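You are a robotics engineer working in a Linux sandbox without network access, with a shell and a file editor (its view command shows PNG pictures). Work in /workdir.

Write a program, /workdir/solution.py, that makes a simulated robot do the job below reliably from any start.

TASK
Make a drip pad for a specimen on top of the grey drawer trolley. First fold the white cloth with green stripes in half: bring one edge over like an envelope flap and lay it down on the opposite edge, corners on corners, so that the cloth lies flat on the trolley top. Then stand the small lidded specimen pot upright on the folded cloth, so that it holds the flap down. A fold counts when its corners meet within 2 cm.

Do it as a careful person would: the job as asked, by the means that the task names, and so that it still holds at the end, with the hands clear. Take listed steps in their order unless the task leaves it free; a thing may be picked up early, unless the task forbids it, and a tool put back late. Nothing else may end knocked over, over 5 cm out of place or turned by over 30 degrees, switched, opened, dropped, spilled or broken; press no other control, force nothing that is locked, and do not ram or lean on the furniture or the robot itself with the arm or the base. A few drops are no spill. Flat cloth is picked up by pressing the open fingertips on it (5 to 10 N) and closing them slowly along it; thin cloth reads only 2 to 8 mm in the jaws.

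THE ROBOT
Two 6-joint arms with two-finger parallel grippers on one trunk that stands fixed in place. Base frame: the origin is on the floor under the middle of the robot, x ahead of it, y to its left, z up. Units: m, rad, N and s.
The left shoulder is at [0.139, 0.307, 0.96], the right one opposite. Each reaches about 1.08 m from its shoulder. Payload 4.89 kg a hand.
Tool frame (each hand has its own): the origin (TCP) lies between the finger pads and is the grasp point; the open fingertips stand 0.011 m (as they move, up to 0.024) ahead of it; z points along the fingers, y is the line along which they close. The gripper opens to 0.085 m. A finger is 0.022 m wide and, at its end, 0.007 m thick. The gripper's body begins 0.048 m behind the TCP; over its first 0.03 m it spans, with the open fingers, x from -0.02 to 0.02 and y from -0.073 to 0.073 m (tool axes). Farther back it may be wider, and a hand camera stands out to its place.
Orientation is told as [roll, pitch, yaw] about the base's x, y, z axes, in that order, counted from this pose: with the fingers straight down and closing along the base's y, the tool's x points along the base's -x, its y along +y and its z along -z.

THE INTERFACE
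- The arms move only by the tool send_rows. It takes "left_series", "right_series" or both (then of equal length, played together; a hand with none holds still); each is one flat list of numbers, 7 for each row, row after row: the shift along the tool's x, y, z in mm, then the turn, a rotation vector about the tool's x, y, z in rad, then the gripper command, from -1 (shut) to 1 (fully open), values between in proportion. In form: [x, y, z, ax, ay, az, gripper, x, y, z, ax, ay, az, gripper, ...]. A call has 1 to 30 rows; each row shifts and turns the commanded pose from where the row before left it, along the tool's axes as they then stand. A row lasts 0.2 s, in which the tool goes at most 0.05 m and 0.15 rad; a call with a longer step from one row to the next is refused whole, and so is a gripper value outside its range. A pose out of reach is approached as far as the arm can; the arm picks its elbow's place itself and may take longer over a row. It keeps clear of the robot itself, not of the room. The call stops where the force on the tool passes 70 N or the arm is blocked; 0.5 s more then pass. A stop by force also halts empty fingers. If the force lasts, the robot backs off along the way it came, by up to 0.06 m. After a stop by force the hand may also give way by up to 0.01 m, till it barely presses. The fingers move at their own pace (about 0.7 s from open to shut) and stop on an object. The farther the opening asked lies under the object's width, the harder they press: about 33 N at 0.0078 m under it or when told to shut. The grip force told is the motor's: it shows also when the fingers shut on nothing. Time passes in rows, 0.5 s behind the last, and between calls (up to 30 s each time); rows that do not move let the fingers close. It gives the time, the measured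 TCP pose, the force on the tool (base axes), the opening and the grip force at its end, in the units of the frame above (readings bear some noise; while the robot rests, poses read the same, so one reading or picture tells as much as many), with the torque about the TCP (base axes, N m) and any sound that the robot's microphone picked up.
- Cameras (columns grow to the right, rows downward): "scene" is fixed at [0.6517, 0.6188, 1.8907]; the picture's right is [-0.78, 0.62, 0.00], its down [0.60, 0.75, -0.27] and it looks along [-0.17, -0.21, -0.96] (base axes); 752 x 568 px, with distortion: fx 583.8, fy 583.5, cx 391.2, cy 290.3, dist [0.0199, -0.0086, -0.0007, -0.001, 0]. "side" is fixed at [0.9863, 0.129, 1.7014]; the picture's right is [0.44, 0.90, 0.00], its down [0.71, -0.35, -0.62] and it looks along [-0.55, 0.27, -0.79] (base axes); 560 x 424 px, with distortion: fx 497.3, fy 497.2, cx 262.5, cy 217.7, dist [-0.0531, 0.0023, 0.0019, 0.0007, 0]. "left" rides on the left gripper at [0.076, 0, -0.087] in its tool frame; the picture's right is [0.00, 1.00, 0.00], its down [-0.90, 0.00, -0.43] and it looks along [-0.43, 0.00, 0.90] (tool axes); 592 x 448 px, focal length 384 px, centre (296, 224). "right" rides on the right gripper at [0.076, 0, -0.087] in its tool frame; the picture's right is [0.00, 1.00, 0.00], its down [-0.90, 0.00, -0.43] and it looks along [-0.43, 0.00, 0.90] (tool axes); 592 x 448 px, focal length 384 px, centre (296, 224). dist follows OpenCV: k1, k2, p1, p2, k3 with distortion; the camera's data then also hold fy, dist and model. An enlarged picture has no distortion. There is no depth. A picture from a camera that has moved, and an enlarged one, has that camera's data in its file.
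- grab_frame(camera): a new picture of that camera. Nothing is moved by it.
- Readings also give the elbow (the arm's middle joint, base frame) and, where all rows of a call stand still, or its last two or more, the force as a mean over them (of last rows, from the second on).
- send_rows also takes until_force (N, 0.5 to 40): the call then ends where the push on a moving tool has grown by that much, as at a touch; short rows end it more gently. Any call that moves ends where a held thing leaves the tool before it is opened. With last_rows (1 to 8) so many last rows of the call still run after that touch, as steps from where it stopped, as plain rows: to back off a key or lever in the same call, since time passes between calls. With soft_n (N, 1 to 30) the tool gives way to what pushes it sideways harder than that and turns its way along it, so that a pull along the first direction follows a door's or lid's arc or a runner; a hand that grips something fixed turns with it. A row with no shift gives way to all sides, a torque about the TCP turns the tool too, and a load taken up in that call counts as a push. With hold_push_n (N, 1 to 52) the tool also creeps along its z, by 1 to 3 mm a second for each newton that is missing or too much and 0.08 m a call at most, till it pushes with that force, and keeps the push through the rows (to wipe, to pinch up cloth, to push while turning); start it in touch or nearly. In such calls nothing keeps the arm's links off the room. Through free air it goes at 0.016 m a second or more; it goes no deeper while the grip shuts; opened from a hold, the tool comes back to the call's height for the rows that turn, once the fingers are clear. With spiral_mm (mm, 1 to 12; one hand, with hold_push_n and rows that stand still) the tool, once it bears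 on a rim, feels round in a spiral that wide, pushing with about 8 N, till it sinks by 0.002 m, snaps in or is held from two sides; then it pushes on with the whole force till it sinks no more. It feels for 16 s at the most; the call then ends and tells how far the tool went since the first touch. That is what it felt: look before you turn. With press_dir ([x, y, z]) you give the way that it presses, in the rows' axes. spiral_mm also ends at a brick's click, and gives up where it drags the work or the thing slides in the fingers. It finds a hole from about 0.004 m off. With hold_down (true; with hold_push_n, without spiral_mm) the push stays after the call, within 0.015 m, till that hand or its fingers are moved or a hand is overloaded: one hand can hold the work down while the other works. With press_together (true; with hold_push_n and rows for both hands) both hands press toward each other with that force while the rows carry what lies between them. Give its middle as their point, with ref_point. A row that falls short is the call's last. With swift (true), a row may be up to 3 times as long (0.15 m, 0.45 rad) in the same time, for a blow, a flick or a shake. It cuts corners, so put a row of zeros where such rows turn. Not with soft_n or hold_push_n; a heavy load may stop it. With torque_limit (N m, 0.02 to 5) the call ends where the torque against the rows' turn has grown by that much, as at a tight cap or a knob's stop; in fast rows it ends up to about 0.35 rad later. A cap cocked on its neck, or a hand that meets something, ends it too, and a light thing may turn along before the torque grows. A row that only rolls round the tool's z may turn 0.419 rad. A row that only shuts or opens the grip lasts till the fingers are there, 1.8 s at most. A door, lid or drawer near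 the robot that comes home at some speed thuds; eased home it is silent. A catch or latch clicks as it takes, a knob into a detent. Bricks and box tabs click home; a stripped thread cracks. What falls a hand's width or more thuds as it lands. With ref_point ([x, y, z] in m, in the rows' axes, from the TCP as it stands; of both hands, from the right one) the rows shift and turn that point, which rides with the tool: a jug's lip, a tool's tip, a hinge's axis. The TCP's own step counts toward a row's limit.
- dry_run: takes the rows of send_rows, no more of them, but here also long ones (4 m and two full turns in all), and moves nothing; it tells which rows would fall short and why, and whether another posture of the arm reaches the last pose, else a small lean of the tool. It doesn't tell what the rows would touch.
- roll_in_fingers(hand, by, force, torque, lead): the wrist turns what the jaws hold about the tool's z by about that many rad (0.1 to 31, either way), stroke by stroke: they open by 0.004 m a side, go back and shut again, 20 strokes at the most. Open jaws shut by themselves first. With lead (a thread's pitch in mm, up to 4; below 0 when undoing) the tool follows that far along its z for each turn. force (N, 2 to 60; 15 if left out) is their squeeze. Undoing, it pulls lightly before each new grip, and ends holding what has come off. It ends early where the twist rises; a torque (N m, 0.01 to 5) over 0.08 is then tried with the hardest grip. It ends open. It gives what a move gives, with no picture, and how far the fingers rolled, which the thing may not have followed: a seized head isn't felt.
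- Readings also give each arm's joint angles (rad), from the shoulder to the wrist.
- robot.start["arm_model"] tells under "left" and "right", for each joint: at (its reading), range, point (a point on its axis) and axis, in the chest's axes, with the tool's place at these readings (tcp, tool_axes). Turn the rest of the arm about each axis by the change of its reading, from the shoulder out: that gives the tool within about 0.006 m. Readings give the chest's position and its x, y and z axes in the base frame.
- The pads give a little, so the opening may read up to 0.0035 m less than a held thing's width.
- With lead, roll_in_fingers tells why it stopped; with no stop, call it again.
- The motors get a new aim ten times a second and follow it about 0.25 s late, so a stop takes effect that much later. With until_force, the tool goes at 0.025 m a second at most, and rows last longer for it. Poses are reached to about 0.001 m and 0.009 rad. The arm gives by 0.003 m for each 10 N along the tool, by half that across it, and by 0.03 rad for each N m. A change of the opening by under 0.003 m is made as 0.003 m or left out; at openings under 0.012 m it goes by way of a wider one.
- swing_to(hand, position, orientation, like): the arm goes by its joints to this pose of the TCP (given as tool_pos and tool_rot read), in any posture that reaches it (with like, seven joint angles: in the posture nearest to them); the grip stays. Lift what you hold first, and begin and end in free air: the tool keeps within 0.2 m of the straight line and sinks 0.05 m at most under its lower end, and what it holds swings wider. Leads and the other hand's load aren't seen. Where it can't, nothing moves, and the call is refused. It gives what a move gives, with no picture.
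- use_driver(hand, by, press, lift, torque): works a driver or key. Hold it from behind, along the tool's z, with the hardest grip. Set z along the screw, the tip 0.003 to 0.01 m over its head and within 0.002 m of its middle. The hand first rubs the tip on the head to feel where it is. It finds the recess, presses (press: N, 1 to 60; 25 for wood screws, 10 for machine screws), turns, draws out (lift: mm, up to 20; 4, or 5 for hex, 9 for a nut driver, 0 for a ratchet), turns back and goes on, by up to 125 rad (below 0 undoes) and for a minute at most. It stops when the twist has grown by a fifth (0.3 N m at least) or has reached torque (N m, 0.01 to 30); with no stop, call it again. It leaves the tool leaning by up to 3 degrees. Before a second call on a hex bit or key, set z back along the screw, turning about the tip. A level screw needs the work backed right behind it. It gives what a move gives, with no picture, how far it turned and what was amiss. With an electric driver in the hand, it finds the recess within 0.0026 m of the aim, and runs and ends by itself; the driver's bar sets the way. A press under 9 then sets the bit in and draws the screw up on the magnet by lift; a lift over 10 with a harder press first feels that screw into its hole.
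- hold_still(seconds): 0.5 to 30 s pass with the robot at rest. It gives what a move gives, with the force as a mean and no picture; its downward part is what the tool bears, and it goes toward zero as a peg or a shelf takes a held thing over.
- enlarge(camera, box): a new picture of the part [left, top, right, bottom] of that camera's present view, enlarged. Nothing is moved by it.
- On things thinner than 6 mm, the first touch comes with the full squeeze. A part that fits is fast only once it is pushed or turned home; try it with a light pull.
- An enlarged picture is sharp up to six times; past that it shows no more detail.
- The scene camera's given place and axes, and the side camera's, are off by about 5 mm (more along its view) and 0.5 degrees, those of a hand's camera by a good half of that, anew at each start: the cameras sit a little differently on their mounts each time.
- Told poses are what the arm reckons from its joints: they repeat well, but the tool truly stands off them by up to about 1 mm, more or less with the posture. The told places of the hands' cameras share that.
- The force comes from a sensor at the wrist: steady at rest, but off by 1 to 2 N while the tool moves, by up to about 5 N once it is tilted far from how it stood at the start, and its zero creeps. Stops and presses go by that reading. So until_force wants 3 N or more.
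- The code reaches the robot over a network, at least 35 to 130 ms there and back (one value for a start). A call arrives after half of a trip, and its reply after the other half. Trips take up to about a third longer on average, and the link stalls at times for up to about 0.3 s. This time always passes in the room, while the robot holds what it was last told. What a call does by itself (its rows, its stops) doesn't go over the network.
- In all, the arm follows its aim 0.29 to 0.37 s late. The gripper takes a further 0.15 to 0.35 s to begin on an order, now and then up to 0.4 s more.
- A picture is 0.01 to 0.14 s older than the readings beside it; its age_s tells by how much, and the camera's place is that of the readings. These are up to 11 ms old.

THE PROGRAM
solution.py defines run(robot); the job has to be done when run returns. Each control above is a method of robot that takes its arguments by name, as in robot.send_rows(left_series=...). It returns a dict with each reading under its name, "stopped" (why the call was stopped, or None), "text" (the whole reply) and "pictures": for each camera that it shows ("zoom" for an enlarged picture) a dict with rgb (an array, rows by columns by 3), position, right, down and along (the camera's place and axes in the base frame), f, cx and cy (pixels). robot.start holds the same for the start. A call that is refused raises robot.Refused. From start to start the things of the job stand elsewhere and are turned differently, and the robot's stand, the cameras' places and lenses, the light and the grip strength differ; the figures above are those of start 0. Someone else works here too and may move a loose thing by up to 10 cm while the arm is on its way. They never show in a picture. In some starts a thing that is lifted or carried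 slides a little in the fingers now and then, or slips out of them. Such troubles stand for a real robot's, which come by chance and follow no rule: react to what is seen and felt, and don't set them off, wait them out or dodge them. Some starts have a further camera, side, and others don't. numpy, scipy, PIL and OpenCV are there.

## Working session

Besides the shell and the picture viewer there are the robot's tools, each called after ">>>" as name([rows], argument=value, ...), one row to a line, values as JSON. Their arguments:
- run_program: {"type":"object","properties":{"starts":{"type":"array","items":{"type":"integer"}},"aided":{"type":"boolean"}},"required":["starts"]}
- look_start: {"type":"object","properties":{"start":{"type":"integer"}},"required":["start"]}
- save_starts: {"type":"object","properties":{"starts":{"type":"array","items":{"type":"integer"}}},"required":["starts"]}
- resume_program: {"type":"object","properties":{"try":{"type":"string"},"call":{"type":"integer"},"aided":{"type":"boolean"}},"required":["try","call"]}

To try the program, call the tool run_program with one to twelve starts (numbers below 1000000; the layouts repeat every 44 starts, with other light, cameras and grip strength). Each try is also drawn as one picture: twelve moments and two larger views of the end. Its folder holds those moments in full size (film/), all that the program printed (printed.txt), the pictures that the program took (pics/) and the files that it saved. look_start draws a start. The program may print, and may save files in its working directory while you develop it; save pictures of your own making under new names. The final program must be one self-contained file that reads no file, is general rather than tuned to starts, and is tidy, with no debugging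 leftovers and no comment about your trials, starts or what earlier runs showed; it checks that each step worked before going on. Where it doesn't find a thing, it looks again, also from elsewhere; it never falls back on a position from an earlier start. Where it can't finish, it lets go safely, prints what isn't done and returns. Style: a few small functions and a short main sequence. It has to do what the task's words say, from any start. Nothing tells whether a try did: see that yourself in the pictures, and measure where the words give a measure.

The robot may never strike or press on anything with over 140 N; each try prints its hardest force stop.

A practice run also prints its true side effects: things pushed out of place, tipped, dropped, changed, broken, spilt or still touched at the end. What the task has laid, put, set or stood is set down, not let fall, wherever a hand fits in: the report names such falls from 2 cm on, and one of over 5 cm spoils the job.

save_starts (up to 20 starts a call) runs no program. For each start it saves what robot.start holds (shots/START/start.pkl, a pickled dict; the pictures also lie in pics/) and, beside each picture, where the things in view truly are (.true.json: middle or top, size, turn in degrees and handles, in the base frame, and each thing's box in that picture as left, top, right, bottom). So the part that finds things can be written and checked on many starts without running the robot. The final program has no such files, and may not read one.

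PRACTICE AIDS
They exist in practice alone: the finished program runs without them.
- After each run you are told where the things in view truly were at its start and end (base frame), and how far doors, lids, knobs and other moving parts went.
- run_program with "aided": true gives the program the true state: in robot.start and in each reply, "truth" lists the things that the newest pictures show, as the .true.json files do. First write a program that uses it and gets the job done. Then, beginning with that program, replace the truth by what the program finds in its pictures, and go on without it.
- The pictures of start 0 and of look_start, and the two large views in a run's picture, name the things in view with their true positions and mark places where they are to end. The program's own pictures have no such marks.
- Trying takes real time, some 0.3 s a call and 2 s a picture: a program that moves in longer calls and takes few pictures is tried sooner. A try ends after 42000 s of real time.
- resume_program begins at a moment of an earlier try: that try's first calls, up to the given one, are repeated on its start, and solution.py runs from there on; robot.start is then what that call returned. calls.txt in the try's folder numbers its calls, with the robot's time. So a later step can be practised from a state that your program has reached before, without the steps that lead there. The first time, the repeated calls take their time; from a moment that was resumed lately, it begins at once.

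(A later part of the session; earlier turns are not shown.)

```bash
cd /workdir && cat dev/main.py
```

```text
"""Fold the striped cloth in half with both hands, then stand the specimen pot on it.

Lengths are in metres, in the base frame. A pose is (fingertip position, tool axes as columns).
"""
import contextlib

import cv2
import numpy as np
from scipy.spatial import cKDTree
from scipy.spatial.transform import Rotation

HANDS = ("left", "right")
UP = np.array([0.0, 0.0, 1.0])
SIDE = {"left": 1, "right": -1}
BASE = {hand: np.array([0.06, 0.42 * SIDE[hand], 0.96]) for hand in HANDS}
FINGERTIP, WRIST_TO_TIP, WRIST_LINK, WRIST_OFFSET = 0.024, 0.266, 0.1, 0.1335
EASY_STRETCH, FULL_STRETCH = 0.73, 0.805  # shoulder to wrist; an easy stretch keeps the elbow high
OPEN = 0.085

WORK_HEIGHT = 0.9  # only aims the first look; the top's height is then measured
POT_HEIGHT, LID_WIDTH, LID_GRIP = 0.069, 0.058, 0.017
PINCH_OPENING, PINCH_BITE, PINCH_INSET = 0.03, 0.022, 0.012
HEM = 0.021  # the pinched hem unrolls by this much when it is let go
CORNER_GAP = 0.02
# The held edge's way down: (distance before the far edge, height), as shares of the cloth's length.
# It is low enough to keep the flap taut, so that the bend only ever rolls toward the middle.
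DESCENT = (0.46, 0.325), (0.28, 0.265), (0.15, 0.165), (0.093, 0.083)


class Unfinished(Exception):
    """A step could not be done."""


def unit(v):
    return v / np.linalg.norm(v)


def level(v):
    return v * [1, 1, 0]


def apart(a, b):
    return np.linalg.norm(level(a - b))


# ---------------------------------------------------------------- moving

def tool_axes(camera_side, lean=np.zeros(3)):
    """Fingers down with the camera on that side, then leaning by |lean| rad toward lean."""
    x = unit(level(camera_side))
    return Rotation.from_rotvec(np.cross(lean, UP)).as_matrix() @ np.column_stack([x, np.cross(-UP, x), -UP])


def posture(hand, tip, fingers=-UP):
    """The arm's heading and its stretch, with the fingertips at tip and pointing that way."""
    wrist = tip - WRIST_TO_TIP * fingers - BASE[hand]
    bearing = np.arctan2(wrist[1], wrist[0]) + SIDE[hand] * np.arcsin(min(1, WRIST_OFFSET / np.hypot(*wrist[:2])))
    heading = np.array([np.cos(bearing), np.sin(bearing), 0])
    wrist -= WRIST_LINK * unit(np.cross(fingers, np.cross(UP, heading)))
    return heading, np.hypot(wrist @ heading, wrist[2])


def lean_for(hand, tip, along=None, stretch=EASY_STRETCH):
    """The least lean that reaches tip: away from the shoulder, or along a given line."""
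    away = unit(level(tip - BASE[hand]))
    if along is not None:
        away = along * np.copysign(1, along @ away)
    for angle in np.arange(0, 0.9, 0.01):
        allowed = np.interp(angle, [0, 0.5], [stretch, FULL_STRETCH])
        if posture(hand, tip, np.sin(angle) * away - np.cos(angle) * UP)[1] < allowed:
            break
    return angle * away


class Arms:
    """Both arms, moved to absolute poses."""

    def __init__(self, robot):
        self.robot, self.now = robot, robot.start
        self.opening = dict.fromkeys(HANDS, OPEN)

    def pose(self, hand):
        axes = Rotation.from_euler("xyz", self.now[hand + "_tool_rot"]).as_matrix() @ np.diag([-1, 1, -1])
        return self.now[hand + "_tool_pos"] + FINGERTIP * axes[:, 2], axes

    def tip(self, hand):
        return self.pose(hand)[0]

    def width(self, hand):
        return self.now[hand + "_gripper_width"]

    def look(self, camera):
        return self.robot.grab_frame(camera=camera)["pictures"][camera]

    def series(self, paths):
        """The rows that lead each hand from where it is through its list of poses."""
        series = {}
        for hand, path in paths.items():
            rows = []
            for (tip, axes), (new_tip, new_axes) in zip([self.pose(hand)] + path, path):
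                shift = new_tip - tip - FINGERTIP * (new_axes - axes)[:, 2]
                turn = Rotation.from_matrix(axes.T @ new_axes).as_rotvec()
                rows += [*(1000 * shift @ axes), *turn, 2 * self.opening[hand] / OPEN - 1]
            series[hand + "_series"] = [float(value) for value in rows]
        return series

    def can_follow(self, paths):
        return "every row is in reach" in self.robot.dry_run(**self.series(paths))["text"]

    def move(self, goals, step=0.04, **how):
        """Go straight to the goals. False if a touch asked for, or a lost grip, ended the move."""
        ways = {}
        for hand, (goal, goal_axes) in goals.items():
            tip, axes = self.pose(hand)
            ways[hand] = tip, axes, goal - tip, Rotation.from_matrix(axes.T @ goal_axes).as_rotvec()
        rows = max(max(np.linalg.norm(shift) / step, np.linalg.norm(turn) / 0.13) for _, _, shift, turn in ways.values())
        shares = np.linspace(0, 1, min(int(rows) + 1, 30) + 1)[1:]
        paths = {hand: [(tip + s * shift, axes @ Rotation.from_rotvec(s * turn).as_matrix()) for s in shares]
                 for hand, (tip, axes, shift, turn) in ways.items()}
        self.now = self.robot.send_rows(**self.series(paths), **how)
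        stopped = self.now["stopped"] or ""
        if "as much as was asked" in stopped or "left the tool" in stopped:
            return False
        if stopped or any(np.linalg.norm(self.tip(hand) - goals[hand][0]) > 0.015 for hand in goals):
            raise Unfinished("an arm did not get where it had to go. " + stopped)
        return True

    def shift(self, hands, by, **how):
        return self.move({hand: (self.tip(hand) + by, self.pose(hand)[1]) for hand in hands}, **how)

    def jaws(self, hands, opening, rows=1, **how):
        """Open or close on the spot, in so many even steps."""
        series = {}
        for hand in hands:
            steps = np.linspace(self.opening[hand], opening, rows + 1)[1:]
            series[hand + "_series"] = [value for step in steps for value in [0.0] * 6 + [float(2 * step / OPEN - 1)]]
            self.opening[hand] = opening
        self.now = self.robot.send_rows(**series, **how)

    def park(self, hands, top):
        """Up and back in front of the own shoulder, with open jaws."""
        self.opening.update(dict.fromkeys(hands, OPEN))
        self.move({hand: (np.array([0.42, 0.33 * SIDE[hand], top + 0.3]), tool_axes(np.array([-1, 0, 0]))) for hand in hands})

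    def view(self, hand, spot, height=0.34, back=0.25):
        """A picture of spot from above and before it, in which it lies clear of the fingers."""
        away = unit(level(spot - BASE[hand]))
        distance = np.clip(apart(spot, BASE[hand]) - back, 0.35, 0.7)
        tip = level(BASE[hand]) + distance * away + (spot[2] + height) * UP
        lean = np.arctan2((spot - tip) @ away + 0.1, height + 0.09) - 0.3
        self.move({hand: (tip, tool_axes(-away, lean * away))})
        return self.look(hand)


# ---------------------------------------------------------------- seeing

def on_plane(pic, pixels, z):
    """Where the rays through these pixels (column, row) meet the level plane at height z."""
    lens = np.array([[pic["f"], 0, pic["cx"]], [0, pic.get("fy", pic["f"]), pic["cy"]], [0, 0, 1]])
    xy = cv2.undistortPoints(np.float64(pixels).reshape(-1, 1, 2), lens, np.float64(pic.get("dist", [0] * 5)))[:, 0]
    rays = xy[:, :1] * pic["right"] + xy[:, 1:] * pic["down"] + pic["along"]
    return pic["position"] + rays * (z - pic["position"][2]) / np.minimum(rays[:, 2:], -0.05)


def pixels_of(mask):
    return np.argwhere(mask)[:, ::-1]


def colours(pic, blur):
    """Log ratios red/green and green/blue, less the colour cast, and brightness as a share of white."""
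    rgb = cv2.GaussianBlur(np.float32(pic["rgb"]), (0, 0), blur) + 4
    light = rgb.mean(axis=2) / np.percentile(rgb.mean(axis=2), 95)
    ratios = -np.diff(np.log(rgb), axis=2)
    ratios -= np.median(ratios[light > 0.6], axis=0)
    return ratios[..., 0], ratios[..., 1], light


def dimmest_white(pic, z):
    """How dark white may look: a hand close above it casts a deep shadow."""
    return np.interp(pic["position"][2] - z, [0.12, 0.35], [0.35, 0.6])


def stripe_mask(pic, z):
    """The largest group of green stripes on white; None if there is none."""
    redness, yellowness, light = colours(pic, 0.8)
    green = np.minimum(-redness, yellowness)
    on_white = cv2.morphologyEx(light, cv2.MORPH_CLOSE, np.ones((61, 61))) > dimmest_white(pic, z) - 0.05
    mask = (green > 0.04 / np.clip(light, 0.1, 0.7)) & (green > 0.4 * cv2.dilate(green, np.ones((7, 7)))) & on_white
    _, labels, stats, _ = cv2.connectedComponentsWithStats(np.uint8(mask))
    mask &= stats[labels, cv2.CC_STAT_AREA] >= 25
    if mask.sum() < 200:
        return None
    points = on_plane(pic, pixels_of(mask), z)[:, :2]
    cells = tuple(np.clip(np.int32((points - np.median(points, axis=0)) / 0.005) + 100, 0, 199).T)
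    grid = np.zeros((200, 200), np.uint8)
    grid[cells] = 1
    group = cv2.connectedComponents(cv2.dilate(grid, cv2.getStructuringElement(cv2.MORPH_ELLIPSE, (13, 13))))[1][cells]
    mask[mask] = group == np.bincount(group).argmax()
    return mask


def cloth_points(pic, z):
    """The cloth as points on the plane at z: its stripes and their white, which is warmer than the top."""
    stripes = stripe_mask(pic, z)
    if stripes is None:
        return None
    redness, yellowness, light = colours(pic, 1.3)
    plane = on_plane(pic, pixels_of(np.ones_like(stripes)), z).reshape(*stripes.shape, 3)
    off_stripe = cKDTree(plane[stripes][::5]).query(plane, distance_upper_bound=0.08)[0]
    bright = light > dimmest_white(pic, z)
    between = cv2.fillConvexPoly(np.zeros(stripes.shape, np.uint8), cv2.convexHull(np.int32(pixels_of(stripes))), 1) > 0
    white, around = between & bright & (off_stripe > 0.006), ~between & bright & (off_stripe < 0.08)
    if white.any() and around.any():
        limit = (np.median(yellowness[white]) + np.percentile(yellowness[around], 25)) / 2
        warm = bright & (yellowness > limit) & (redness < np.median(redness[white]) + 0.012) & (off_stripe < 0.055)
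        warm = cv2.morphologyEx(np.uint8(warm | stripes), cv2.MORPH_OPEN, np.ones((5, 5)))
        labels = cv2.connectedComponents(cv2.erode(warm, np.ones((3, 3))) | stripes)[1]
        stripes = np.isin(labels, labels[stripes])
    return plane[stripes]


def plane_height(pic, other):
    """The height at which the stripes of two pictures coincide; None if one shows none."""
    masks = [stripe_mask(p, WORK_HEIGHT) for p in (pic, other)]
    if any(mask is None for mask in masks):
        return None
    pixels = [pixels_of(mask)[::max(1, mask.sum() // 1500)] for mask in masks]

    def misfit(z):
        a, b = on_plane(pic, pixels[0], z), on_plane(other, pixels[1], z)
        return sum(np.minimum(cKDTree(p).query(q)[0], 0.04).mean() for p, q in ((a, b), (b, a)))
    return min(WORK_HEIGHT + np.arange(-0.25, 0.15, 0.004), key=misfit)


def outline(points):
    """The cloth's four corners, in order round it."""
    box = np.column_stack([cv2.boxPoints(cv2.minAreaRect(np.float32(points[:, :2]))), np.zeros(4)])
    return np.array([points[np.argmax(points @ (unit(box[i] - box[i - 1]) + unit(box[i] - box[i - 3])))] for i in range(4)])


def corner_near(points, expected, toward, within):
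    """The cloth's corner that points toward there; None unless it lies that near the expected place."""
    if points is None:
        return None
    near = points[np.linalg.norm(level(points - expected), axis=1) < within + 0.03]
    corner = near[np.argmax(near @ toward)] if len(near) else None
    return corner if corner is not None and apart(corner, expected) < within else None


def pot_in(pic, top):
    """The middle of the upright pot's foot, found from the far half of its orange lid; None if not seen."""
    redness, yellowness, light = colours(pic, 0.8)
    orange = (redness > 0.3) & (redness < 0.9) & (yellowness > 0.1) & (yellowness < 0.65) & (light > 0.25)
    orange = cv2.morphologyEx(np.uint8(orange), cv2.MORPH_OPEN, np.ones((5, 5)))
    for rim in sorted(cv2.findContours(orange, cv2.RETR_EXTERNAL, cv2.CHAIN_APPROX_NONE)[0], key=len, reverse=True):
        points = on_plane(pic, rim, top + POT_HEIGHT)
        depth = points @ unit(level(points.mean(axis=0) - pic["position"]))
        far = points[depth > depth.max() - 0.55 * LID_WIDTH, :2]
        middle = np.linalg.lstsq(np.column_stack([2 * far, np.ones(len(far))]), (far ** 2).sum(axis=1), rcond=None)[0][:2]
        radii = np.linalg.norm(far - middle, axis=1)
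        if abs(2 * radii.mean() / LID_WIDTH - 1) < 0.12 and radii.std() < 0.0015:
            return np.array([*middle, top])
    return None


# ---------------------------------------------------------------- the cloth

def nearest_hand(*spots):
    return min(HANDS, key=lambda hand: max(apart(spot, BASE[hand]) for spot in spots))


def glimpses(arms, top):
    """Pictures to search: from every camera as it stands, then from the hands looking round."""
    for camera in sorted(arms.robot.start["pictures"], key=HANDS.count):
        yield arms.look(camera)
    for hand in HANDS:
        arms.park(HANDS, top)
        yield arms.look("scene")
        for bearing in SIDE[hand] * np.array([-0.5, 0.1]):
            yield arms.view(hand, level(BASE[hand]) + [0.8 * np.cos(bearing), 0.8 * np.sin(bearing), top])


def find_cloth(arms):
    """The four corners of the cloth lying open, and the height that they were seen from."""
    for glimpse in glimpses(arms, WORK_HEIGHT):
        points = cloth_points(glimpse, WORK_HEIGHT)
        if points is None:
            continue
        middle = outline(points).mean(axis=0)
        hand = nearest_hand(middle)
        arms.park([other for other in HANDS if other != hand], middle[2])
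        pic = arms.view(hand, middle)
        top = plane_height(pic, glimpse)
        if top is None:
            continue
        corners = outline(cloth_points(pic, top))
        sides = np.linalg.norm(corners - np.roll(corners, 1, axis=0), axis=1)
        if sides.min() > 0.15 and np.abs(sides[:2] - sides[2:]).max() < 0.03:
            return corners, pic["position"][2]
    raise Unfinished("the cloth was not found lying open.")


class Fold:
    """The fold that takes two corners, one in each hand, across to the opposite ones."""

    def __init__(self, left, right, middle):
        edge, span = unit(left - right), 2 * middle - left - right
        self.top, self.shear = middle[2], span @ edge
        self.length, self.across = apart(span, self.shear * edge), unit(span - self.shear * edge)
        self.corner = {"left": left, "right": right}
        self.outward = {hand: SIDE[hand] * edge for hand in HANDS}
        # Lifting the edge draws the far edge nearer; it is drawn till the hands reach it upright.
        for self.draw in np.linspace(0, self.length / 2, 7):
            ends = {hand: self.spot(hand) + (self.length - self.draw) * self.across + 0.02 * UP for hand in HANDS}
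            if not any(lean_for(hand, ends[hand]).any() for hand in HANDS):
                break
        # A wrist cannot roll so far that its camera faces straight away from the shoulder.
        facing = {hand: max(posture(hand, tip)[0] @ self.outward[hand] for tip in (self.spot(hand), ends[hand])) for hand in HANDS}
        self.camera = {hand: self.outward[hand] * (1 if facing[hand] < 0.9 else -1) for hand in HANDS}
        self.paths = {hand: [self.pose(hand, self.spot(hand) + 0.1 * UP), self.pinch_pose(hand, self.spot(hand)),
                             self.pose(hand, self.spot(hand) + self.crest()), self.pose(hand, ends[hand])] for hand in HANDS}
        _, pinch_lean, _, end_lean = np.max([[np.arccos(min(1, -axes[2, 2])) for _, axes in self.paths[hand]] for hand in HANDS], axis=0)
        self.cost = 3 * pinch_lean + end_lean + 0.5 * (1 - edge[1]) - 0.1 * self.across[0]

    def spot(self, hand):
        return self.corner[hand] - PINCH_INSET * self.outward[hand]

    def crest(self):
        """The held edge's shift at its highest."""
        return (0.3 * self.length - self.draw) * self.across + 0.42 * self.length * UP

    def pose(self, hand, tip):
        return tip, tool_axes(self.camera[hand], lean_for(hand, tip))

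    def pinch_pose(self, hand, tip):
        """The jaws close across the edge, so they may only lean along it."""
        return tip, tool_axes(self.camera[hand], lean_for(hand, tip, self.outward[hand], FULL_STRETCH))


def plan_fold(arms, corners):
    """The easiest fold that both arms can carry out."""
    folds = [Fold(corners[i], corners[(i + way) % 4], corners.mean(axis=0)) for i in range(4) for way in (1, -1)]
    for fold in sorted(folds, key=lambda fold: fold.cost):
        if fold.outward["left"][1] > -0.2 and arms.can_follow(fold.paths):
            return fold
    raise Unfinished("the two hands cannot reach any edge of the cloth.")


def carry(arms, fold, tips, step=0.015):
    """Move both hands' fingertips. False if the cloth left them on the way."""
    return arms.move({hand: fold.pose(hand, tips[hand]) for hand in HANDS}, step=step)


def pinch_spot(arms, hand, fold):
    """Where this hand's fingertips must stand to straddle the edge beside its corner; None if not seen."""
    outward, points = fold.outward[hand], cloth_points(arms.look(hand), fold.top)
    corner = corner_near(points, fold.corner[hand], outward - fold.across, 0.04)
    if corner is None:
        return None
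    fold.corner[hand] = corner
    return fold.spot(hand) + (PINCH_BITE - PINCH_OPENING / 2) * fold.across


def touch_corners(arms, fold):
    """Set the fingertips down across the edge at both corners, which tells the top's height. True if they stand right."""
    arms.opening.update(dict.fromkeys(HANDS, PINCH_OPENING))
    carry(arms, fold, {hand: fold.spot(hand) + 0.1 * UP for hand in HANDS}, step=0.04)
    spots = {hand: pinch_spot(arms, hand, fold) for hand in HANDS}
    for height in (0.045, 0.012, 0.012):
        if any(spot is None for spot in spots.values()):
            break
        arms.move({hand: fold.pinch_pose(hand, spots[hand] + height * UP) for hand in HANDS}, step=0.02)
        if arms.shift(HANDS, -(height + 0.04) * UP, step=0.005, until_force=3):
            break
        fold.top = min(arms.tip(hand)[2] for hand in HANDS) + 0.001
        spots = {hand: pinch_spot(arms, hand, fold) for hand in HANDS}
        if all(spots[hand] is not None and abs((spots[hand] - arms.tip(hand)) @ fold.across) < 0.003
               and apart(spots[hand], arms.tip(hand)) < 0.006 for hand in HANDS):
            return True
        arms.shift(HANDS, 0.012 * UP)
    return False


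def pick_up_edge(arms, fold):
    """Pinch both corners and lift them a little. Returns where they were taken, or None with empty hands."""
    if touch_corners(arms, fold):
        arms.jaws(HANDS, PINCH_OPENING, rows=3, hold_push_n=7)
        arms.jaws(HANDS, 0, rows=3, hold_push_n=7)
        taken = {hand: arms.tip(hand) for hand in HANDS}
        if carry(arms, fold, {hand: taken[hand] + 0.04 * UP + 0.01 * fold.across for hand in HANDS}, step=0.01) \
                and min(arms.width(hand) for hand in HANDS) > 0.0011:
            return taken
        carry(arms, fold, {hand: taken[hand] + 0.006 * UP for hand in HANDS})
        arms.jaws(HANDS, PINCH_OPENING)
    carry(arms, fold, {hand: arms.tip(hand) + 0.1 * UP for hand in HANDS}, step=0.03)
    return None


def beside(far, fold, span, short, height):
    """Two fingertip places, span apart, so far short of the far corners and so high above them."""
    edge = unit(far["left"] - far["right"])
    across = unit(fold.across - (fold.across @ edge) * edge)
    middle = (far["left"] + far["right"]) / 2 - short * across + height * UP
    # The corners of a skewed cloth meet best if the flap keeps part of the skew.
    return {hand: middle + (SIDE[hand] * span / 2 - 0.6 * fold.shear) * edge for hand in HANDS}


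def lay_flap(arms, fold, taken):
    """Bring the held edge over, steering by the far corners, and let go. Returns those corners."""
    span = apart(taken["left"], taken["right"])
    far = {hand: fold.corner[hand] + (fold.length - fold.draw) * fold.across + fold.shear * fold.outward["left"] for hand in HANDS}
    held = carry(arms, fold, {hand: taken[hand] + fold.crest() for hand in HANDS}, step=0.02)
    for (short, height), within in zip(fold.length * np.array(DESCENT), (0.05, 0.04, 0.025, 0.025)):
        if not (held and carry(arms, fold, beside(far, fold, span, short, height), step=0.012)):
            raise Unfinished("a corner slipped out of the fingers.")
        for hand in HANDS:
            seen = corner_near(cloth_points(arms.look(hand), fold.top), far[hand], fold.outward[hand] + fold.across, within)
            far[hand] = far[hand] if seen is None else seen
    carry(arms, fold, beside(far, fold, span, HEM, 0.013), step=0.012)
    arms.jaws(HANDS, 0.016)
    for short, height in (0, 0.021), (0, 0.05):
        carry(arms, fold, beside(far, fold, span, short, height), step=0.008)
    return far


def smooth_flap(arms, fold, far):
    """Stroke the pinched corners flat with shut fingertips, just clear of the two layers."""
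    arms.opening.update(dict.fromkeys(HANDS, 0))
    span = apart(far["left"], far["right"]) - 2 * PINCH_INSET
    for short, height, step in (0.04, 0.04, 0.015), (0.035, 0.012, 0.012), (0.015, 0.005, 0.006), (-0.018, 0.004, 0.006), (-0.018, 0.04, 0.02):
        carry(arms, fold, beside(far, fold, span, short, height), step=step)


def check_fold(arms, fold, far):
    """See at both ends that the flap neither juts out nor stops short. Returns the pad's middle."""
    arms.opening.update(dict.fromkeys(HANDS, OPEN))
    carry(arms, fold, beside(far, fold, apart(far["left"], far["right"]), fold.length / 4, 0.12), step=0.03)
    ends = []
    for hand in HANDS:
        points = cloth_points(arms.look(hand), fold.top + 0.003)
        tip = corner_near(points, far[hand], fold.outward[hand] + fold.across, 0.08)
        bend = corner_near(points, far[hand] - fold.length / 2 * fold.across, fold.outward[hand] - fold.across, 0.08)
        if tip is None or bend is None:
            raise Unfinished("the folded cloth's ends were not found.")
        gap = max(apart(tip, far[hand]), abs(2 * apart(tip, bend) - fold.length))
        print(f"The {hand} corners meet within about {1000 * gap:.0f} mm.")
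        ends += [tip, bend]
    return level(np.mean(ends, axis=0)) + fold.top * UP


def fold_cloth(arms):
    """Fold the cloth in half and return the middle of the pad."""
    for _ in range(5):
        corners, eye = find_cloth(arms)
        fold = plan_fold(arms, corners)
        taken = pick_up_edge(arms, fold)
        if taken:
            fold.length *= (eye - fold.top) / (eye - corners[0, 2])
            far = lay_flap(arms, fold, taken)
            smooth_flap(arms, fold, far)
            return check_fold(arms, fold, far)
    raise Unfinished("the cloth's corners could not be picked up.")


# ---------------------------------------------------------------- the pot

def find_pot(arms, pad):
    for glimpse in glimpses(arms, pad[2]):
        pot = pot_in(glimpse, pad[2])
        if pot is not None and apart(pot, pad) < 0.5:
            return pot
    raise Unfinished("the pot was not found standing upright.")


def grip_pot(arms, hand, pot, axes):
    """Take the pot by its lid, so that the fingertips stay above the trolley's rail. True if it is held."""
    for _ in range(3):
        grip = pot + (POT_HEIGHT - LID_GRIP) * UP
        arms.move({hand: (grip - 0.07 * axes[:, 2], axes)})
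        seen = pot_in(arms.look(hand), pot[2])
        if seen is None:
            return False
        pot, moved = seen, apart(seen, pot)
        if moved < 0.004:
            break
    if not arms.move({hand: (pot + (POT_HEIGHT - LID_GRIP - 0.004) * UP, axes)}, step=0.005, until_force=5):
        return False
    arms.jaws([hand], LID_WIDTH - 0.008, rows=2)
    return abs(arms.width(hand) - LID_WIDTH) < 0.005


def move_pot(arms, pot, pad):
    """Carry the pot low over to the pad, set it down by touch and draw the hand back."""
    hand = nearest_hand(pot, pad)
    farther = max((pot, pad), key=lambda spot: apart(spot, BASE[hand])) + 0.08 * UP
    axes = tool_axes(BASE[hand] - farther, lean_for(hand, farther, stretch=0.79))
    arms.park([other for other in HANDS if other != hand], pad[2])
    arms.move({hand: (arms.tip(hand) + max(0, pad[2] + 0.13 - arms.tip(hand)[2]) * UP, arms.pose(hand)[1])})
    if grip_pot(arms, hand, pot, axes) and arms.shift([hand], 0.025 * UP, step=0.008) \
            and arms.shift([hand], level(pad - arms.tip(hand)), step=0.012):
        arms.shift([hand], -0.035 * UP, step=0.003, until_force=3)
    arms.jaws([hand], OPEN)
    arms.shift([hand], -0.08 * axes[:, 2], step=0.015)
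    return hand


def stand_pot(arms, pad):
    """Stand the pot in the middle of the pad, and see that it stands there."""
    pot = find_pot(arms, pad)
    for _ in range(5):
        pot = pot_in(arms.look(move_pot(arms, pot, pad)), pad[2])
        if pot is None:
            pot = find_pot(arms, pad)
        if apart(pot, pad) < 0.025:
            return
    raise Unfinished("the pot is not standing on the folded cloth.")


def let_go(arms):
    """Set down whatever is held, open the jaws and lift the hands clear."""
    holding = [hand for hand in HANDS if arms.width(hand) > arms.opening[hand] + 0.001]
    if holding:
        arms.shift(holding, -0.15 * UP, step=0.005, until_force=3)
        arms.jaws(holding, OPEN)
    arms.shift(HANDS, 0.1 * UP)


def run(robot):
    arms = Arms(robot)
    try:
        pad = fold_cloth(arms)
        stand_pot(arms, pad)
        arms.park(HANDS, pad[2])
        print("The pot stands on the folded cloth.")
    except (Unfinished, robot.Refused) as trouble:
        print("Not done:", trouble)
        with contextlib.suppress(Unfinished, robot.Refused):
            let_go(arms)
```

```bash
cd /workdir && cat dev/dbg.py && cat dev/sum.py && ls runs | tail -15
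```

```text
# ================================================================ dev wrapper
import functools as _ft, traceback as _tb
np.set_printoptions(precision=3, suppress=True, linewidth=220)
_log = open("log.txt", "w")
_state = {"arms": None, "depth": 0}
def _w(*a):
    print("  " * _state["depth"] + " ".join(str(x) for x in a), file=_log, flush=True)
def _short(v):
    if isinstance(v, Arms): return ""
    if isinstance(v, Fold): return f"corners {_short(v.corner)} across {v.across} len {v.length:.3f} shear {v.shear:.4f} draw {v.draw:.3f} cost {v.cost:.2f} in {[h for h in HANDS if v.camera[h] @ v.outward[h] < 0]}"
    if isinstance(v, dict) and "rgb" in v: return "<pic>"
    if isinstance(v, dict): return "{" + ", ".join(f"{k[0]}:{_short(x)}" for k, x in v.items()) + "}"
    if isinstance(v, np.ndarray): return f"<{v.shape}>" if v.size > 12 or v.shape == (3, 3) else str(v).replace("\n", "")
    if isinstance(v, (tuple, list)): return "(" + ", ".join(_short(x) for x in v) + ")"
    if isinstance(v, (float, np.floating)): return f"{v:.4f}"
    return str(v)
def _trace(name, args=False):
    f = globals().get(name)
    if f is None: return
    @_ft.wraps(f)
    def g(*a, **k):
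        if not args: _w(">", name)
        _state["depth"] += 1
        try: r = f(*a, **k)
        finally: _state["depth"] -= 1
        _w("<", name, _short(a[1:]) if args else "", "=", _short(r))
        return r
    globals()[name] = g
for _n in ("find_cloth plan_fold touch_corners pick_up_edge lay_flap fold_gaps find_pot grip_pot move_pot stand_pot "
           "check_fold unfold let_go fold_cloth clear_cloth check_pad smooth_flap pad_shape slide_corner").split(): _trace(_n)
for _n in "plane_height outline corner_near pot_in".split(): _trace(_n, True)
_trace("pinch_spot")
class _Spy:
    def __init__(s, r): s.r, s.start, s.Refused, s.n, s.k, s.last = r, r.start, r.Refused, 0, 0, {}
    def truth(s, z):
        for t in z.get("truth") or []:
            if t["name"] == "cleaning cloth": txt = f"cloth {np.array(t['own_corners']).round(3).tolist()} top {t['top_z']} open {t['lies_open']}"
            elif t["name"] == "urine pot": txt = f"pot {t['centre']} tilt {t.get('tilt')} {t.get('tilt_deg', '')}"
            else: continue
            if s.last.get(t["name"]) != txt: _w("      TRUE", txt)
            s.last[t["name"]] = txt
    def __getattr__(s, name):
        f = getattr(s.r, name)
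        def g(**k):
            s.n += 1
            try: z = f(**k)
            except Exception as e:
                _w(f"#{s.n}", name, "REFUSED", e); raise
            if name in ("send_rows", "hold_still", "swing_to"):
                t = f"#{s.n} t={z['clock']:.1f} " + " ".join(f"{a}={b}" for a, b in k.items() if "series" not in a)
                for h in HANDS:
                    if h + "_series" in k or name != "send_rows":
                        ax = Rotation.from_euler("xyz", z[h + "_tool_rot"]).as_matrix() @ np.diag([-1, 1, -1])
                        t += f" {h[0].upper()} {np.array(z[h + '_tool_pos']) + FINGERTIP * ax[:, 2]} ln{np.degrees(np.arccos(min(1, -ax[2, 2]))):.0f} F{np.array(z[h + '_ft_force']).round(0)} w{1000 * z[h + '_gripper_width']:.1f} el{z[h + '_elbow'][2]:.2f}"
                if z["stopped"]: t += " STOP " + z["stopped"][:70]
                for key in ("leant", "would meet", "fell short", "thud", "sound", "heard"):
                    if key in z["text"]: i = z["text"].index(key); t += " TEXT[" + z["text"][max(0, i - 40):i + 80].replace("\n", " ") + "]"
                _w(t)
            elif name == "dry_run": _w(f"#{s.n} dry", z["text"][:200].replace("\n", " "))
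            else:
                _w(f"#{s.n}", name, k); s.truth(z)
            return z
        return g
_run = run
def run(robot):
    spy = _Spy(robot); spy.truth(robot.start)
    try: _run(spy)
    except Exception:
        _w(_tb.format_exc()); raise
    if "truth" in robot.start: spy.grab_frame(camera="scene")
"""Summary of runs from log.txt (aided)."""
import sys,re,glob,json,numpy as np
for d in sorted(glob.glob(f'/workdir/runs/{sys.argv[1]}_*')):
    t=open(d+'/log.txt').read(); s=d.split('_')[-1]
    C=re.findall(r'TRUE cloth (\[\[.*\]\]) top (\S+)',t); P=re.findall(r'TRUE pot (\[.*?\]) tilt (\S+)',t)
    if C:
        K=np.array(json.loads(C[-1][0])); g=min([(np.linalg.norm(K[0]-K[3]),np.linalg.norm(K[1]-K[2])),(np.linalg.norm(K[0]-K[1]),np.linalg.norm(K[3]-K[2]))],key=max)
        s+=f' gaps {1000*g[0]:.0f},{1000*g[1]:.0f} top {C[-1][1]} pots {[p[0]+"t"+p[1] for p in P]}'
    s+=f" pinches {t.count('> pick_up_edge')} pot tries {t.count('> move_pot')} minelbow {min(map(float,re.findall(r' el(\S+)',t)))}"
    print(s, ' | '.join(l.strip().replace('corners meet within about ','') for l in open(d+'/printed.txt')))
    for l in t.split('\n'):
        if 'TEXT[' in l or 'REFUSED' in l or ('STOP' in l and 'changed by as' not in l and 'changed by a' not in l) or 'Traceback' in l: print('     ',l.strip()[:330])
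014_start53
014_start55
014_start56
014_start58
014_start60
015_start0
015_start15
015_start18
015_start23
015_start24
015_start25
015_start29
015_start37
015_start42
015_start43
```

```bash
cd /workdir && cat runs/015_start23/log.txt | cut -c1-260; ls runs/015_start23 runs/015_start23/*/ | head -70
```

```text
      TRUE cloth [[1.095, -0.277, 0.917], [1.086, 0.025, 0.918], [0.783, 0.023, 0.917], [0.791, -0.28, 0.917]] top 0.918 open 1.0
      TRUE pot [0.937, 0.1, 0.949] tilt 0 
> fold_cloth
  > find_cloth
    #1 grab_frame {'camera': 'scene'}
    < outline () = [[ 0.776  0.016  0.9  ] [ 0.79  -0.287  0.9  ] [ 1.094 -0.285  0.9  ] [ 1.081  0.023  0.9  ]]
    #2 t=2.2  L [0.42 0.33 1.2 ] ln0 F[ 0. -0. -0.] w85.3 el1.36
    #3 t=4.1  R [ 0.698 -0.211  1.24 ] ln22 F[-0.  0. -1.] w85.3 el1.38
    #4 grab_frame {'camera': 'right'}
    < plane_height (<pic>) = 0.9220
    < outline () = [[ 0.778  0.016  0.922] [ 0.787 -0.28   0.922] [ 1.09  -0.278  0.922] [ 1.078  0.019  0.922]]
  < find_cloth  = ([[ 0.778  0.016  0.922] [ 0.787 -0.28   0.922] [ 1.09  -0.278  0.922] [ 1.078  0.019  0.922]], 1.3145)
  > plan_fold
    #5 dry every row is in reach
  < plan_fold  = corners {l:[0.778 0.016 0.922], r:[ 0.787 -0.28   0.922]} across [1.    0.031 0.   ] len 0.301 shear -0.0065 draw 0.151 cost 0.28 in []
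  > pick_up_edge
    > touch_corners
      #6 t=9.2  L [0.779 0.004 1.023] ln8 F[ 1. -1.  1.] w30.1 el1.27 R [ 0.787 -0.268  1.022] ln0 F[-1. -0. -1.] w30.4 el1.31
      > pinch_spot
        #7 grab_frame {'camera': 'left'}
        < corner_near ([0.778 0.016 0.922], [-1.031  0.968  0.   ], 0.0400) = [0.783 0.021 0.922]
      < pinch_spot  = [0.79  0.009 0.922]
      > pinch_spot
        #8 grab_frame {'camera': 'right'}
        < corner_near ([ 0.787 -0.28   0.922], [-0.968 -1.031 -0.   ], 0.0400) = [ 0.792 -0.283  0.922]
      < pinch_spot  = [ 0.799 -0.271  0.922]
      #9 t=11.9  L [0.79  0.009 0.966] ln0 F[ 0. -1.  0.] w30.1 el1.22 R [ 0.799 -0.271  0.967] ln0 F[-0. -1.  0.] w30.4 el1.30
      #10 t=14.9 until_force=3 L [0.79  0.009 0.916] ln0 F[ 0. -0.  2.] w30.1 el1.22 R [ 0.799 -0.272  0.916] ln0 F[ 0. -0.  2.] w30.4 el1.29 STOP stopped in row 12 (left hand): the force on the tool changed by as muc
      > pinch_spot
        #11 grab_frame {'camera': 'left'}
              TRUE cloth [[1.095, -0.277, 0.917], [1.086, 0.025, 0.918], [0.783, 0.023, 0.917], [0.792, -0.28, 0.917]] top 0.918 open 1.0
        < corner_near ([0.783 0.021 0.922], [-1.031  0.968  0.   ], 0.0400) = [0.785 0.021 0.917]
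      < pinch_spot  = [0.792 0.009 0.917]
      > pinch_spot
        #12 grab_frame {'camera': 'right'}
        < corner_near ([ 0.792 -0.283  0.922], [-0.968 -1.031 -0.   ], 0.0400) = [ 0.791 -0.279  0.917]
      < pinch_spot  = [ 0.797 -0.267  0.917]
    < touch_corners  = True
    #13 t=16.8 hold_push_n=7 L [0.79  0.009 0.916] ln0 F[ 0. -1.  6.] w30.1 el1.22 R [ 0.799 -0.272  0.916] ln1 F[-1. -0.  6.] w30.4 el1.29
    #14 t=28.3 hold_push_n=7 L [0.791 0.009 0.917] ln0 F[ 0. -0.  7.] w2.8 el1.22 R [ 0.8   -0.271  0.917] ln1 F[-2. -0.  7.] w1.9 el1.29
    #15 t=29.9  L [0.8   0.009 0.953] ln7 F[ 1. -2.  0.] w2.5 el1.25 R [ 0.809 -0.271  0.953] ln0 F[-0.  0. -0.] w1.9 el1.29
  < pick_up_edge  = {l:[0.791 0.009 0.917], r:[ 0.8   -0.271  0.917]}
  > lay_flap
    #16 t=32.0  L [0.731 0.008 1.045] ln5 F[ 1. -0.  0.] w2.5 el1.30 R [ 0.741 -0.273  1.045] ln0 F[-0. -0.  0.] w1.9 el1.34
    #17 t=34.1  L [0.8   0.011 1.016] ln10 F[-1. -2.  1.] w2.5 el1.26 R [ 0.805 -0.27   1.016] ln0 F[-1.  0.  0.] w1.9 el1.30
    #18 grab_frame {'camera': 'left'}
          TRUE cloth [[0.944, -0.279, 0.917], [0.933, 0.023, 0.918], [0.799, 0.024, 1.014], [0.805, -0.275, 1.015]] top 1.024 open 0.59
    < corner_near ([0.939 0.019 0.917], [0.968 1.031 0.   ], 0.0500) = [0.933 0.021 0.917]
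    #19 grab_frame {'camera': 'right'}
    < corner_near ([ 0.945 -0.281  0.917], [ 1.031 -0.968  0.   ], 0.0500) = [ 0.947 -0.279  0.917]
    #20 t=36.2  L [0.848 0.01  0.998] ln14 F[-0. -1.  1.] w2.5 el1.24 R [ 0.861 -0.27   0.999] ln5 F[-0.  0.  0.] w1.9 el1.27
    #21 grab_frame {'camera': 'left'}
          TRUE cloth [[0.944, -0.279, 0.917], [0.933, 0.023, 0.918], [0.847, 0.024, 0.996], [0.861, -0.275, 0.997]] top 1.006 open 0.51
    < corner_near ([0.933 0.021 0.917], [0.968 1.031 0.   ], 0.0400) = [0.934 0.019 0.917]
    #22 grab_frame {'camera': 'right'}
          TRUE cloth [[0.944, -0.279, 0.917], [0.933, 0.023, 0.918], [0.847, 0.024, 0.996], [0.861, -0.275, 0.998]] top 1.007 open 0.51
    < corner_near ([ 0.947 -0.279  0.917], [ 1.031 -0.968  0.   ], 0.0400) = [ 0.945 -0.279  0.917]
    #23 t=38.4  L [0.888 0.012 0.967] ln17 F[ 1. -2.  1.] w2.5 el1.21 R [ 0.899 -0.267  0.968] ln8 F[-1.  1. -0.] w1.9 el1.25
    #24 grab_frame {'camera': 'left'}
          TRUE cloth [[0.944, -0.279, 0.917], [0.933, 0.023, 0.918], [0.888, 0.025, 0.964], [0.899, -0.272, 0.966]] top 0.975 open 0.5
    < corner_near ([0.934 0.019 0.917], [0.968 1.031 0.   ], 0.0250) = [0.934 0.02  0.917]
    #25 grab_frame {'camera': 'right'}
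          TRUE cloth [[0.944, -0.279, 0.917], [0.933, 0.023, 0.918], [0.888, 0.026, 0.964], [0.899, -0.272, 0.966]] top 0.975 open 0.5
    < corner_near ([ 0.945 -0.279  0.917], [ 1.031 -0.968  0.   ], 0.0250) = [ 0.945 -0.279  0.917]
    #26 t=40.2  L [0.905 0.013 0.943] ln19 F[ 0. -1.  1.] w2.5 el1.19 R [ 0.915 -0.267  0.942] ln9 F[-0.  0. -0.] w1.9 el1.23
    #27 grab_frame {'camera': 'left'}
          TRUE cloth [[0.944, -0.279, 0.917], [0.933, 0.023, 0.918], [0.905, 0.026, 0.94], [0.916, -0.272, 0.941]] top 0.951 open 0.5
    < corner_near ([0.934 0.02  0.917], [0.968 1.031 0.   ], 0.0250) = [0.934 0.02  0.917]
    #28 grab_frame {'camera': 'right'}
          TRUE cloth [[0.944, -0.279, 0.917], [0.933, 0.023, 0.918], [0.905, 0.026, 0.94], [0.915, -0.272, 0.941]] top 0.951 open 0.5
    < corner_near ([ 0.945 -0.279  0.917], [ 1.031 -0.968  0.   ], 0.0250) = [ 0.944 -0.28   0.917]
    #29 t=41.9  L [0.913 0.014 0.93 ] ln19 F[-0. -2.  2.] w2.5 el1.18 R [ 0.923 -0.267  0.93 ] ln10 F[-0. -0.  0.] w1.9 el1.22
    #30 t=43.4  L [0.913 0.014 0.93 ] ln19 F[ 0. -1.  1.] w15.5 el1.18 R [ 0.923 -0.267  0.93 ] ln10 F[-0. -0. -0.] w16.1 el1.22
    #31 t=44.6  L [0.934 0.014 0.938] ln22 F[ 0. -1.  1.] w15.5 el1.17 R [ 0.943 -0.267  0.938] ln13 F[-0.  0. -1.] w16.1 el1.22
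    #32 t=46.1  L [0.934 0.014 0.967] ln23 F[ 1. -2.  1.] w15.5 el1.18 R [ 0.944 -0.266  0.968] ln14 F[-0. -0. -1.] w16.1 el1.22
  < lay_flap  = {l:[0.934 0.02  0.917], r:[ 0.944 -0.28   0.917]}
  > smooth_flap
    #33 t=47.4  L [0.893 0.011 0.957] ln18 F[ 1. -1.  2.] w0.0 el1.20 R [ 0.903 -0.267  0.957] ln9 F[-0.  0.  0.] w0.0 el1.24
    #34 t=48.7  L [0.899 0.01  0.929] ln17 F[ 0. -1.  1.] w0.0 el1.19 R [ 0.908 -0.264  0.929] ln8 F[ 0. -0.  0.] w0.0 el1.23
    #35 t=50.2  L [0.919 0.011 0.922] ln19 F[ 0. -1.  1.] w0.0 el1.17 R [ 0.928 -0.264  0.922] ln10 F[ 0.  0. -1.] w0.0 el1.22
    #36 t=51.9  L [0.94  0.013 0.923] ln22 F[ 1. -2.  1.] w0.0 el1.16 R [ 0.949 -0.259  0.93 ] ln13 F[-1. -0. -0.] w0.0 el1.21 STOP stopped in row 6 (right hand): the arm was blocked (forearm on somethi TEXT[z of: [4.538, -1.396] the right forearm leant on som
> let_go
  #37 t=53.3  L [0.94  0.012 1.022] ln22 F[ 0. -0.  2.] w0.0 el1.13 R [ 0.949 -0.261  1.029] ln13 F[-0. -0. -1.] w0.0 el1.21 TEXT[z of: [4.538, -1.396] the right forearm leant on something, up to 25 N chest position: [-0.0002, -0.0, 0.9603] chest axe]
< let_go  = None
#38 grab_frame {'camera': 'scene'}
      TRUE cloth [[0.944, -0.28, 0.917], [0.934, 0.023, 0.917], [0.934, 0.027, 0.926], [0.938, -0.272, 0.928]] top 0.928 open 0.53
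runs/015_start23:
calls.txt
film
film.png
log.txt
pics
printed.txt
solution.py

runs/015_start23/film/:
00_0s.png
01_0s.png
02_9s.png
03_15s.png
04_28s.png
05_34s.png
06_34s.png
07_40s.png
08_46s.png
09_52s.png
10_53s.png
11_53s.png

runs/015_start23/pics/:
000_left.json
000_left.png
000_right.json
000_right.png
000_scene.json
000_scene.png
000_side.json
000_side.png
001_scene.json
001_scene.png
004_right.json
004_right.png
008_left.json
008_left.png
009_right.json
009_right.png
013_left.json
013_left.png
014_right.json
014_right.png
022_left.json
022_left.png
023_right.json
023_right.png
025_left.json
025_left.png
026_right.json
026_right.png
028_left.json
028_left.png
029_right.json
029_right.png
032_left.json
032_left.png
033_right.json
033_right.png
045_scene.json
045_scene.png
```

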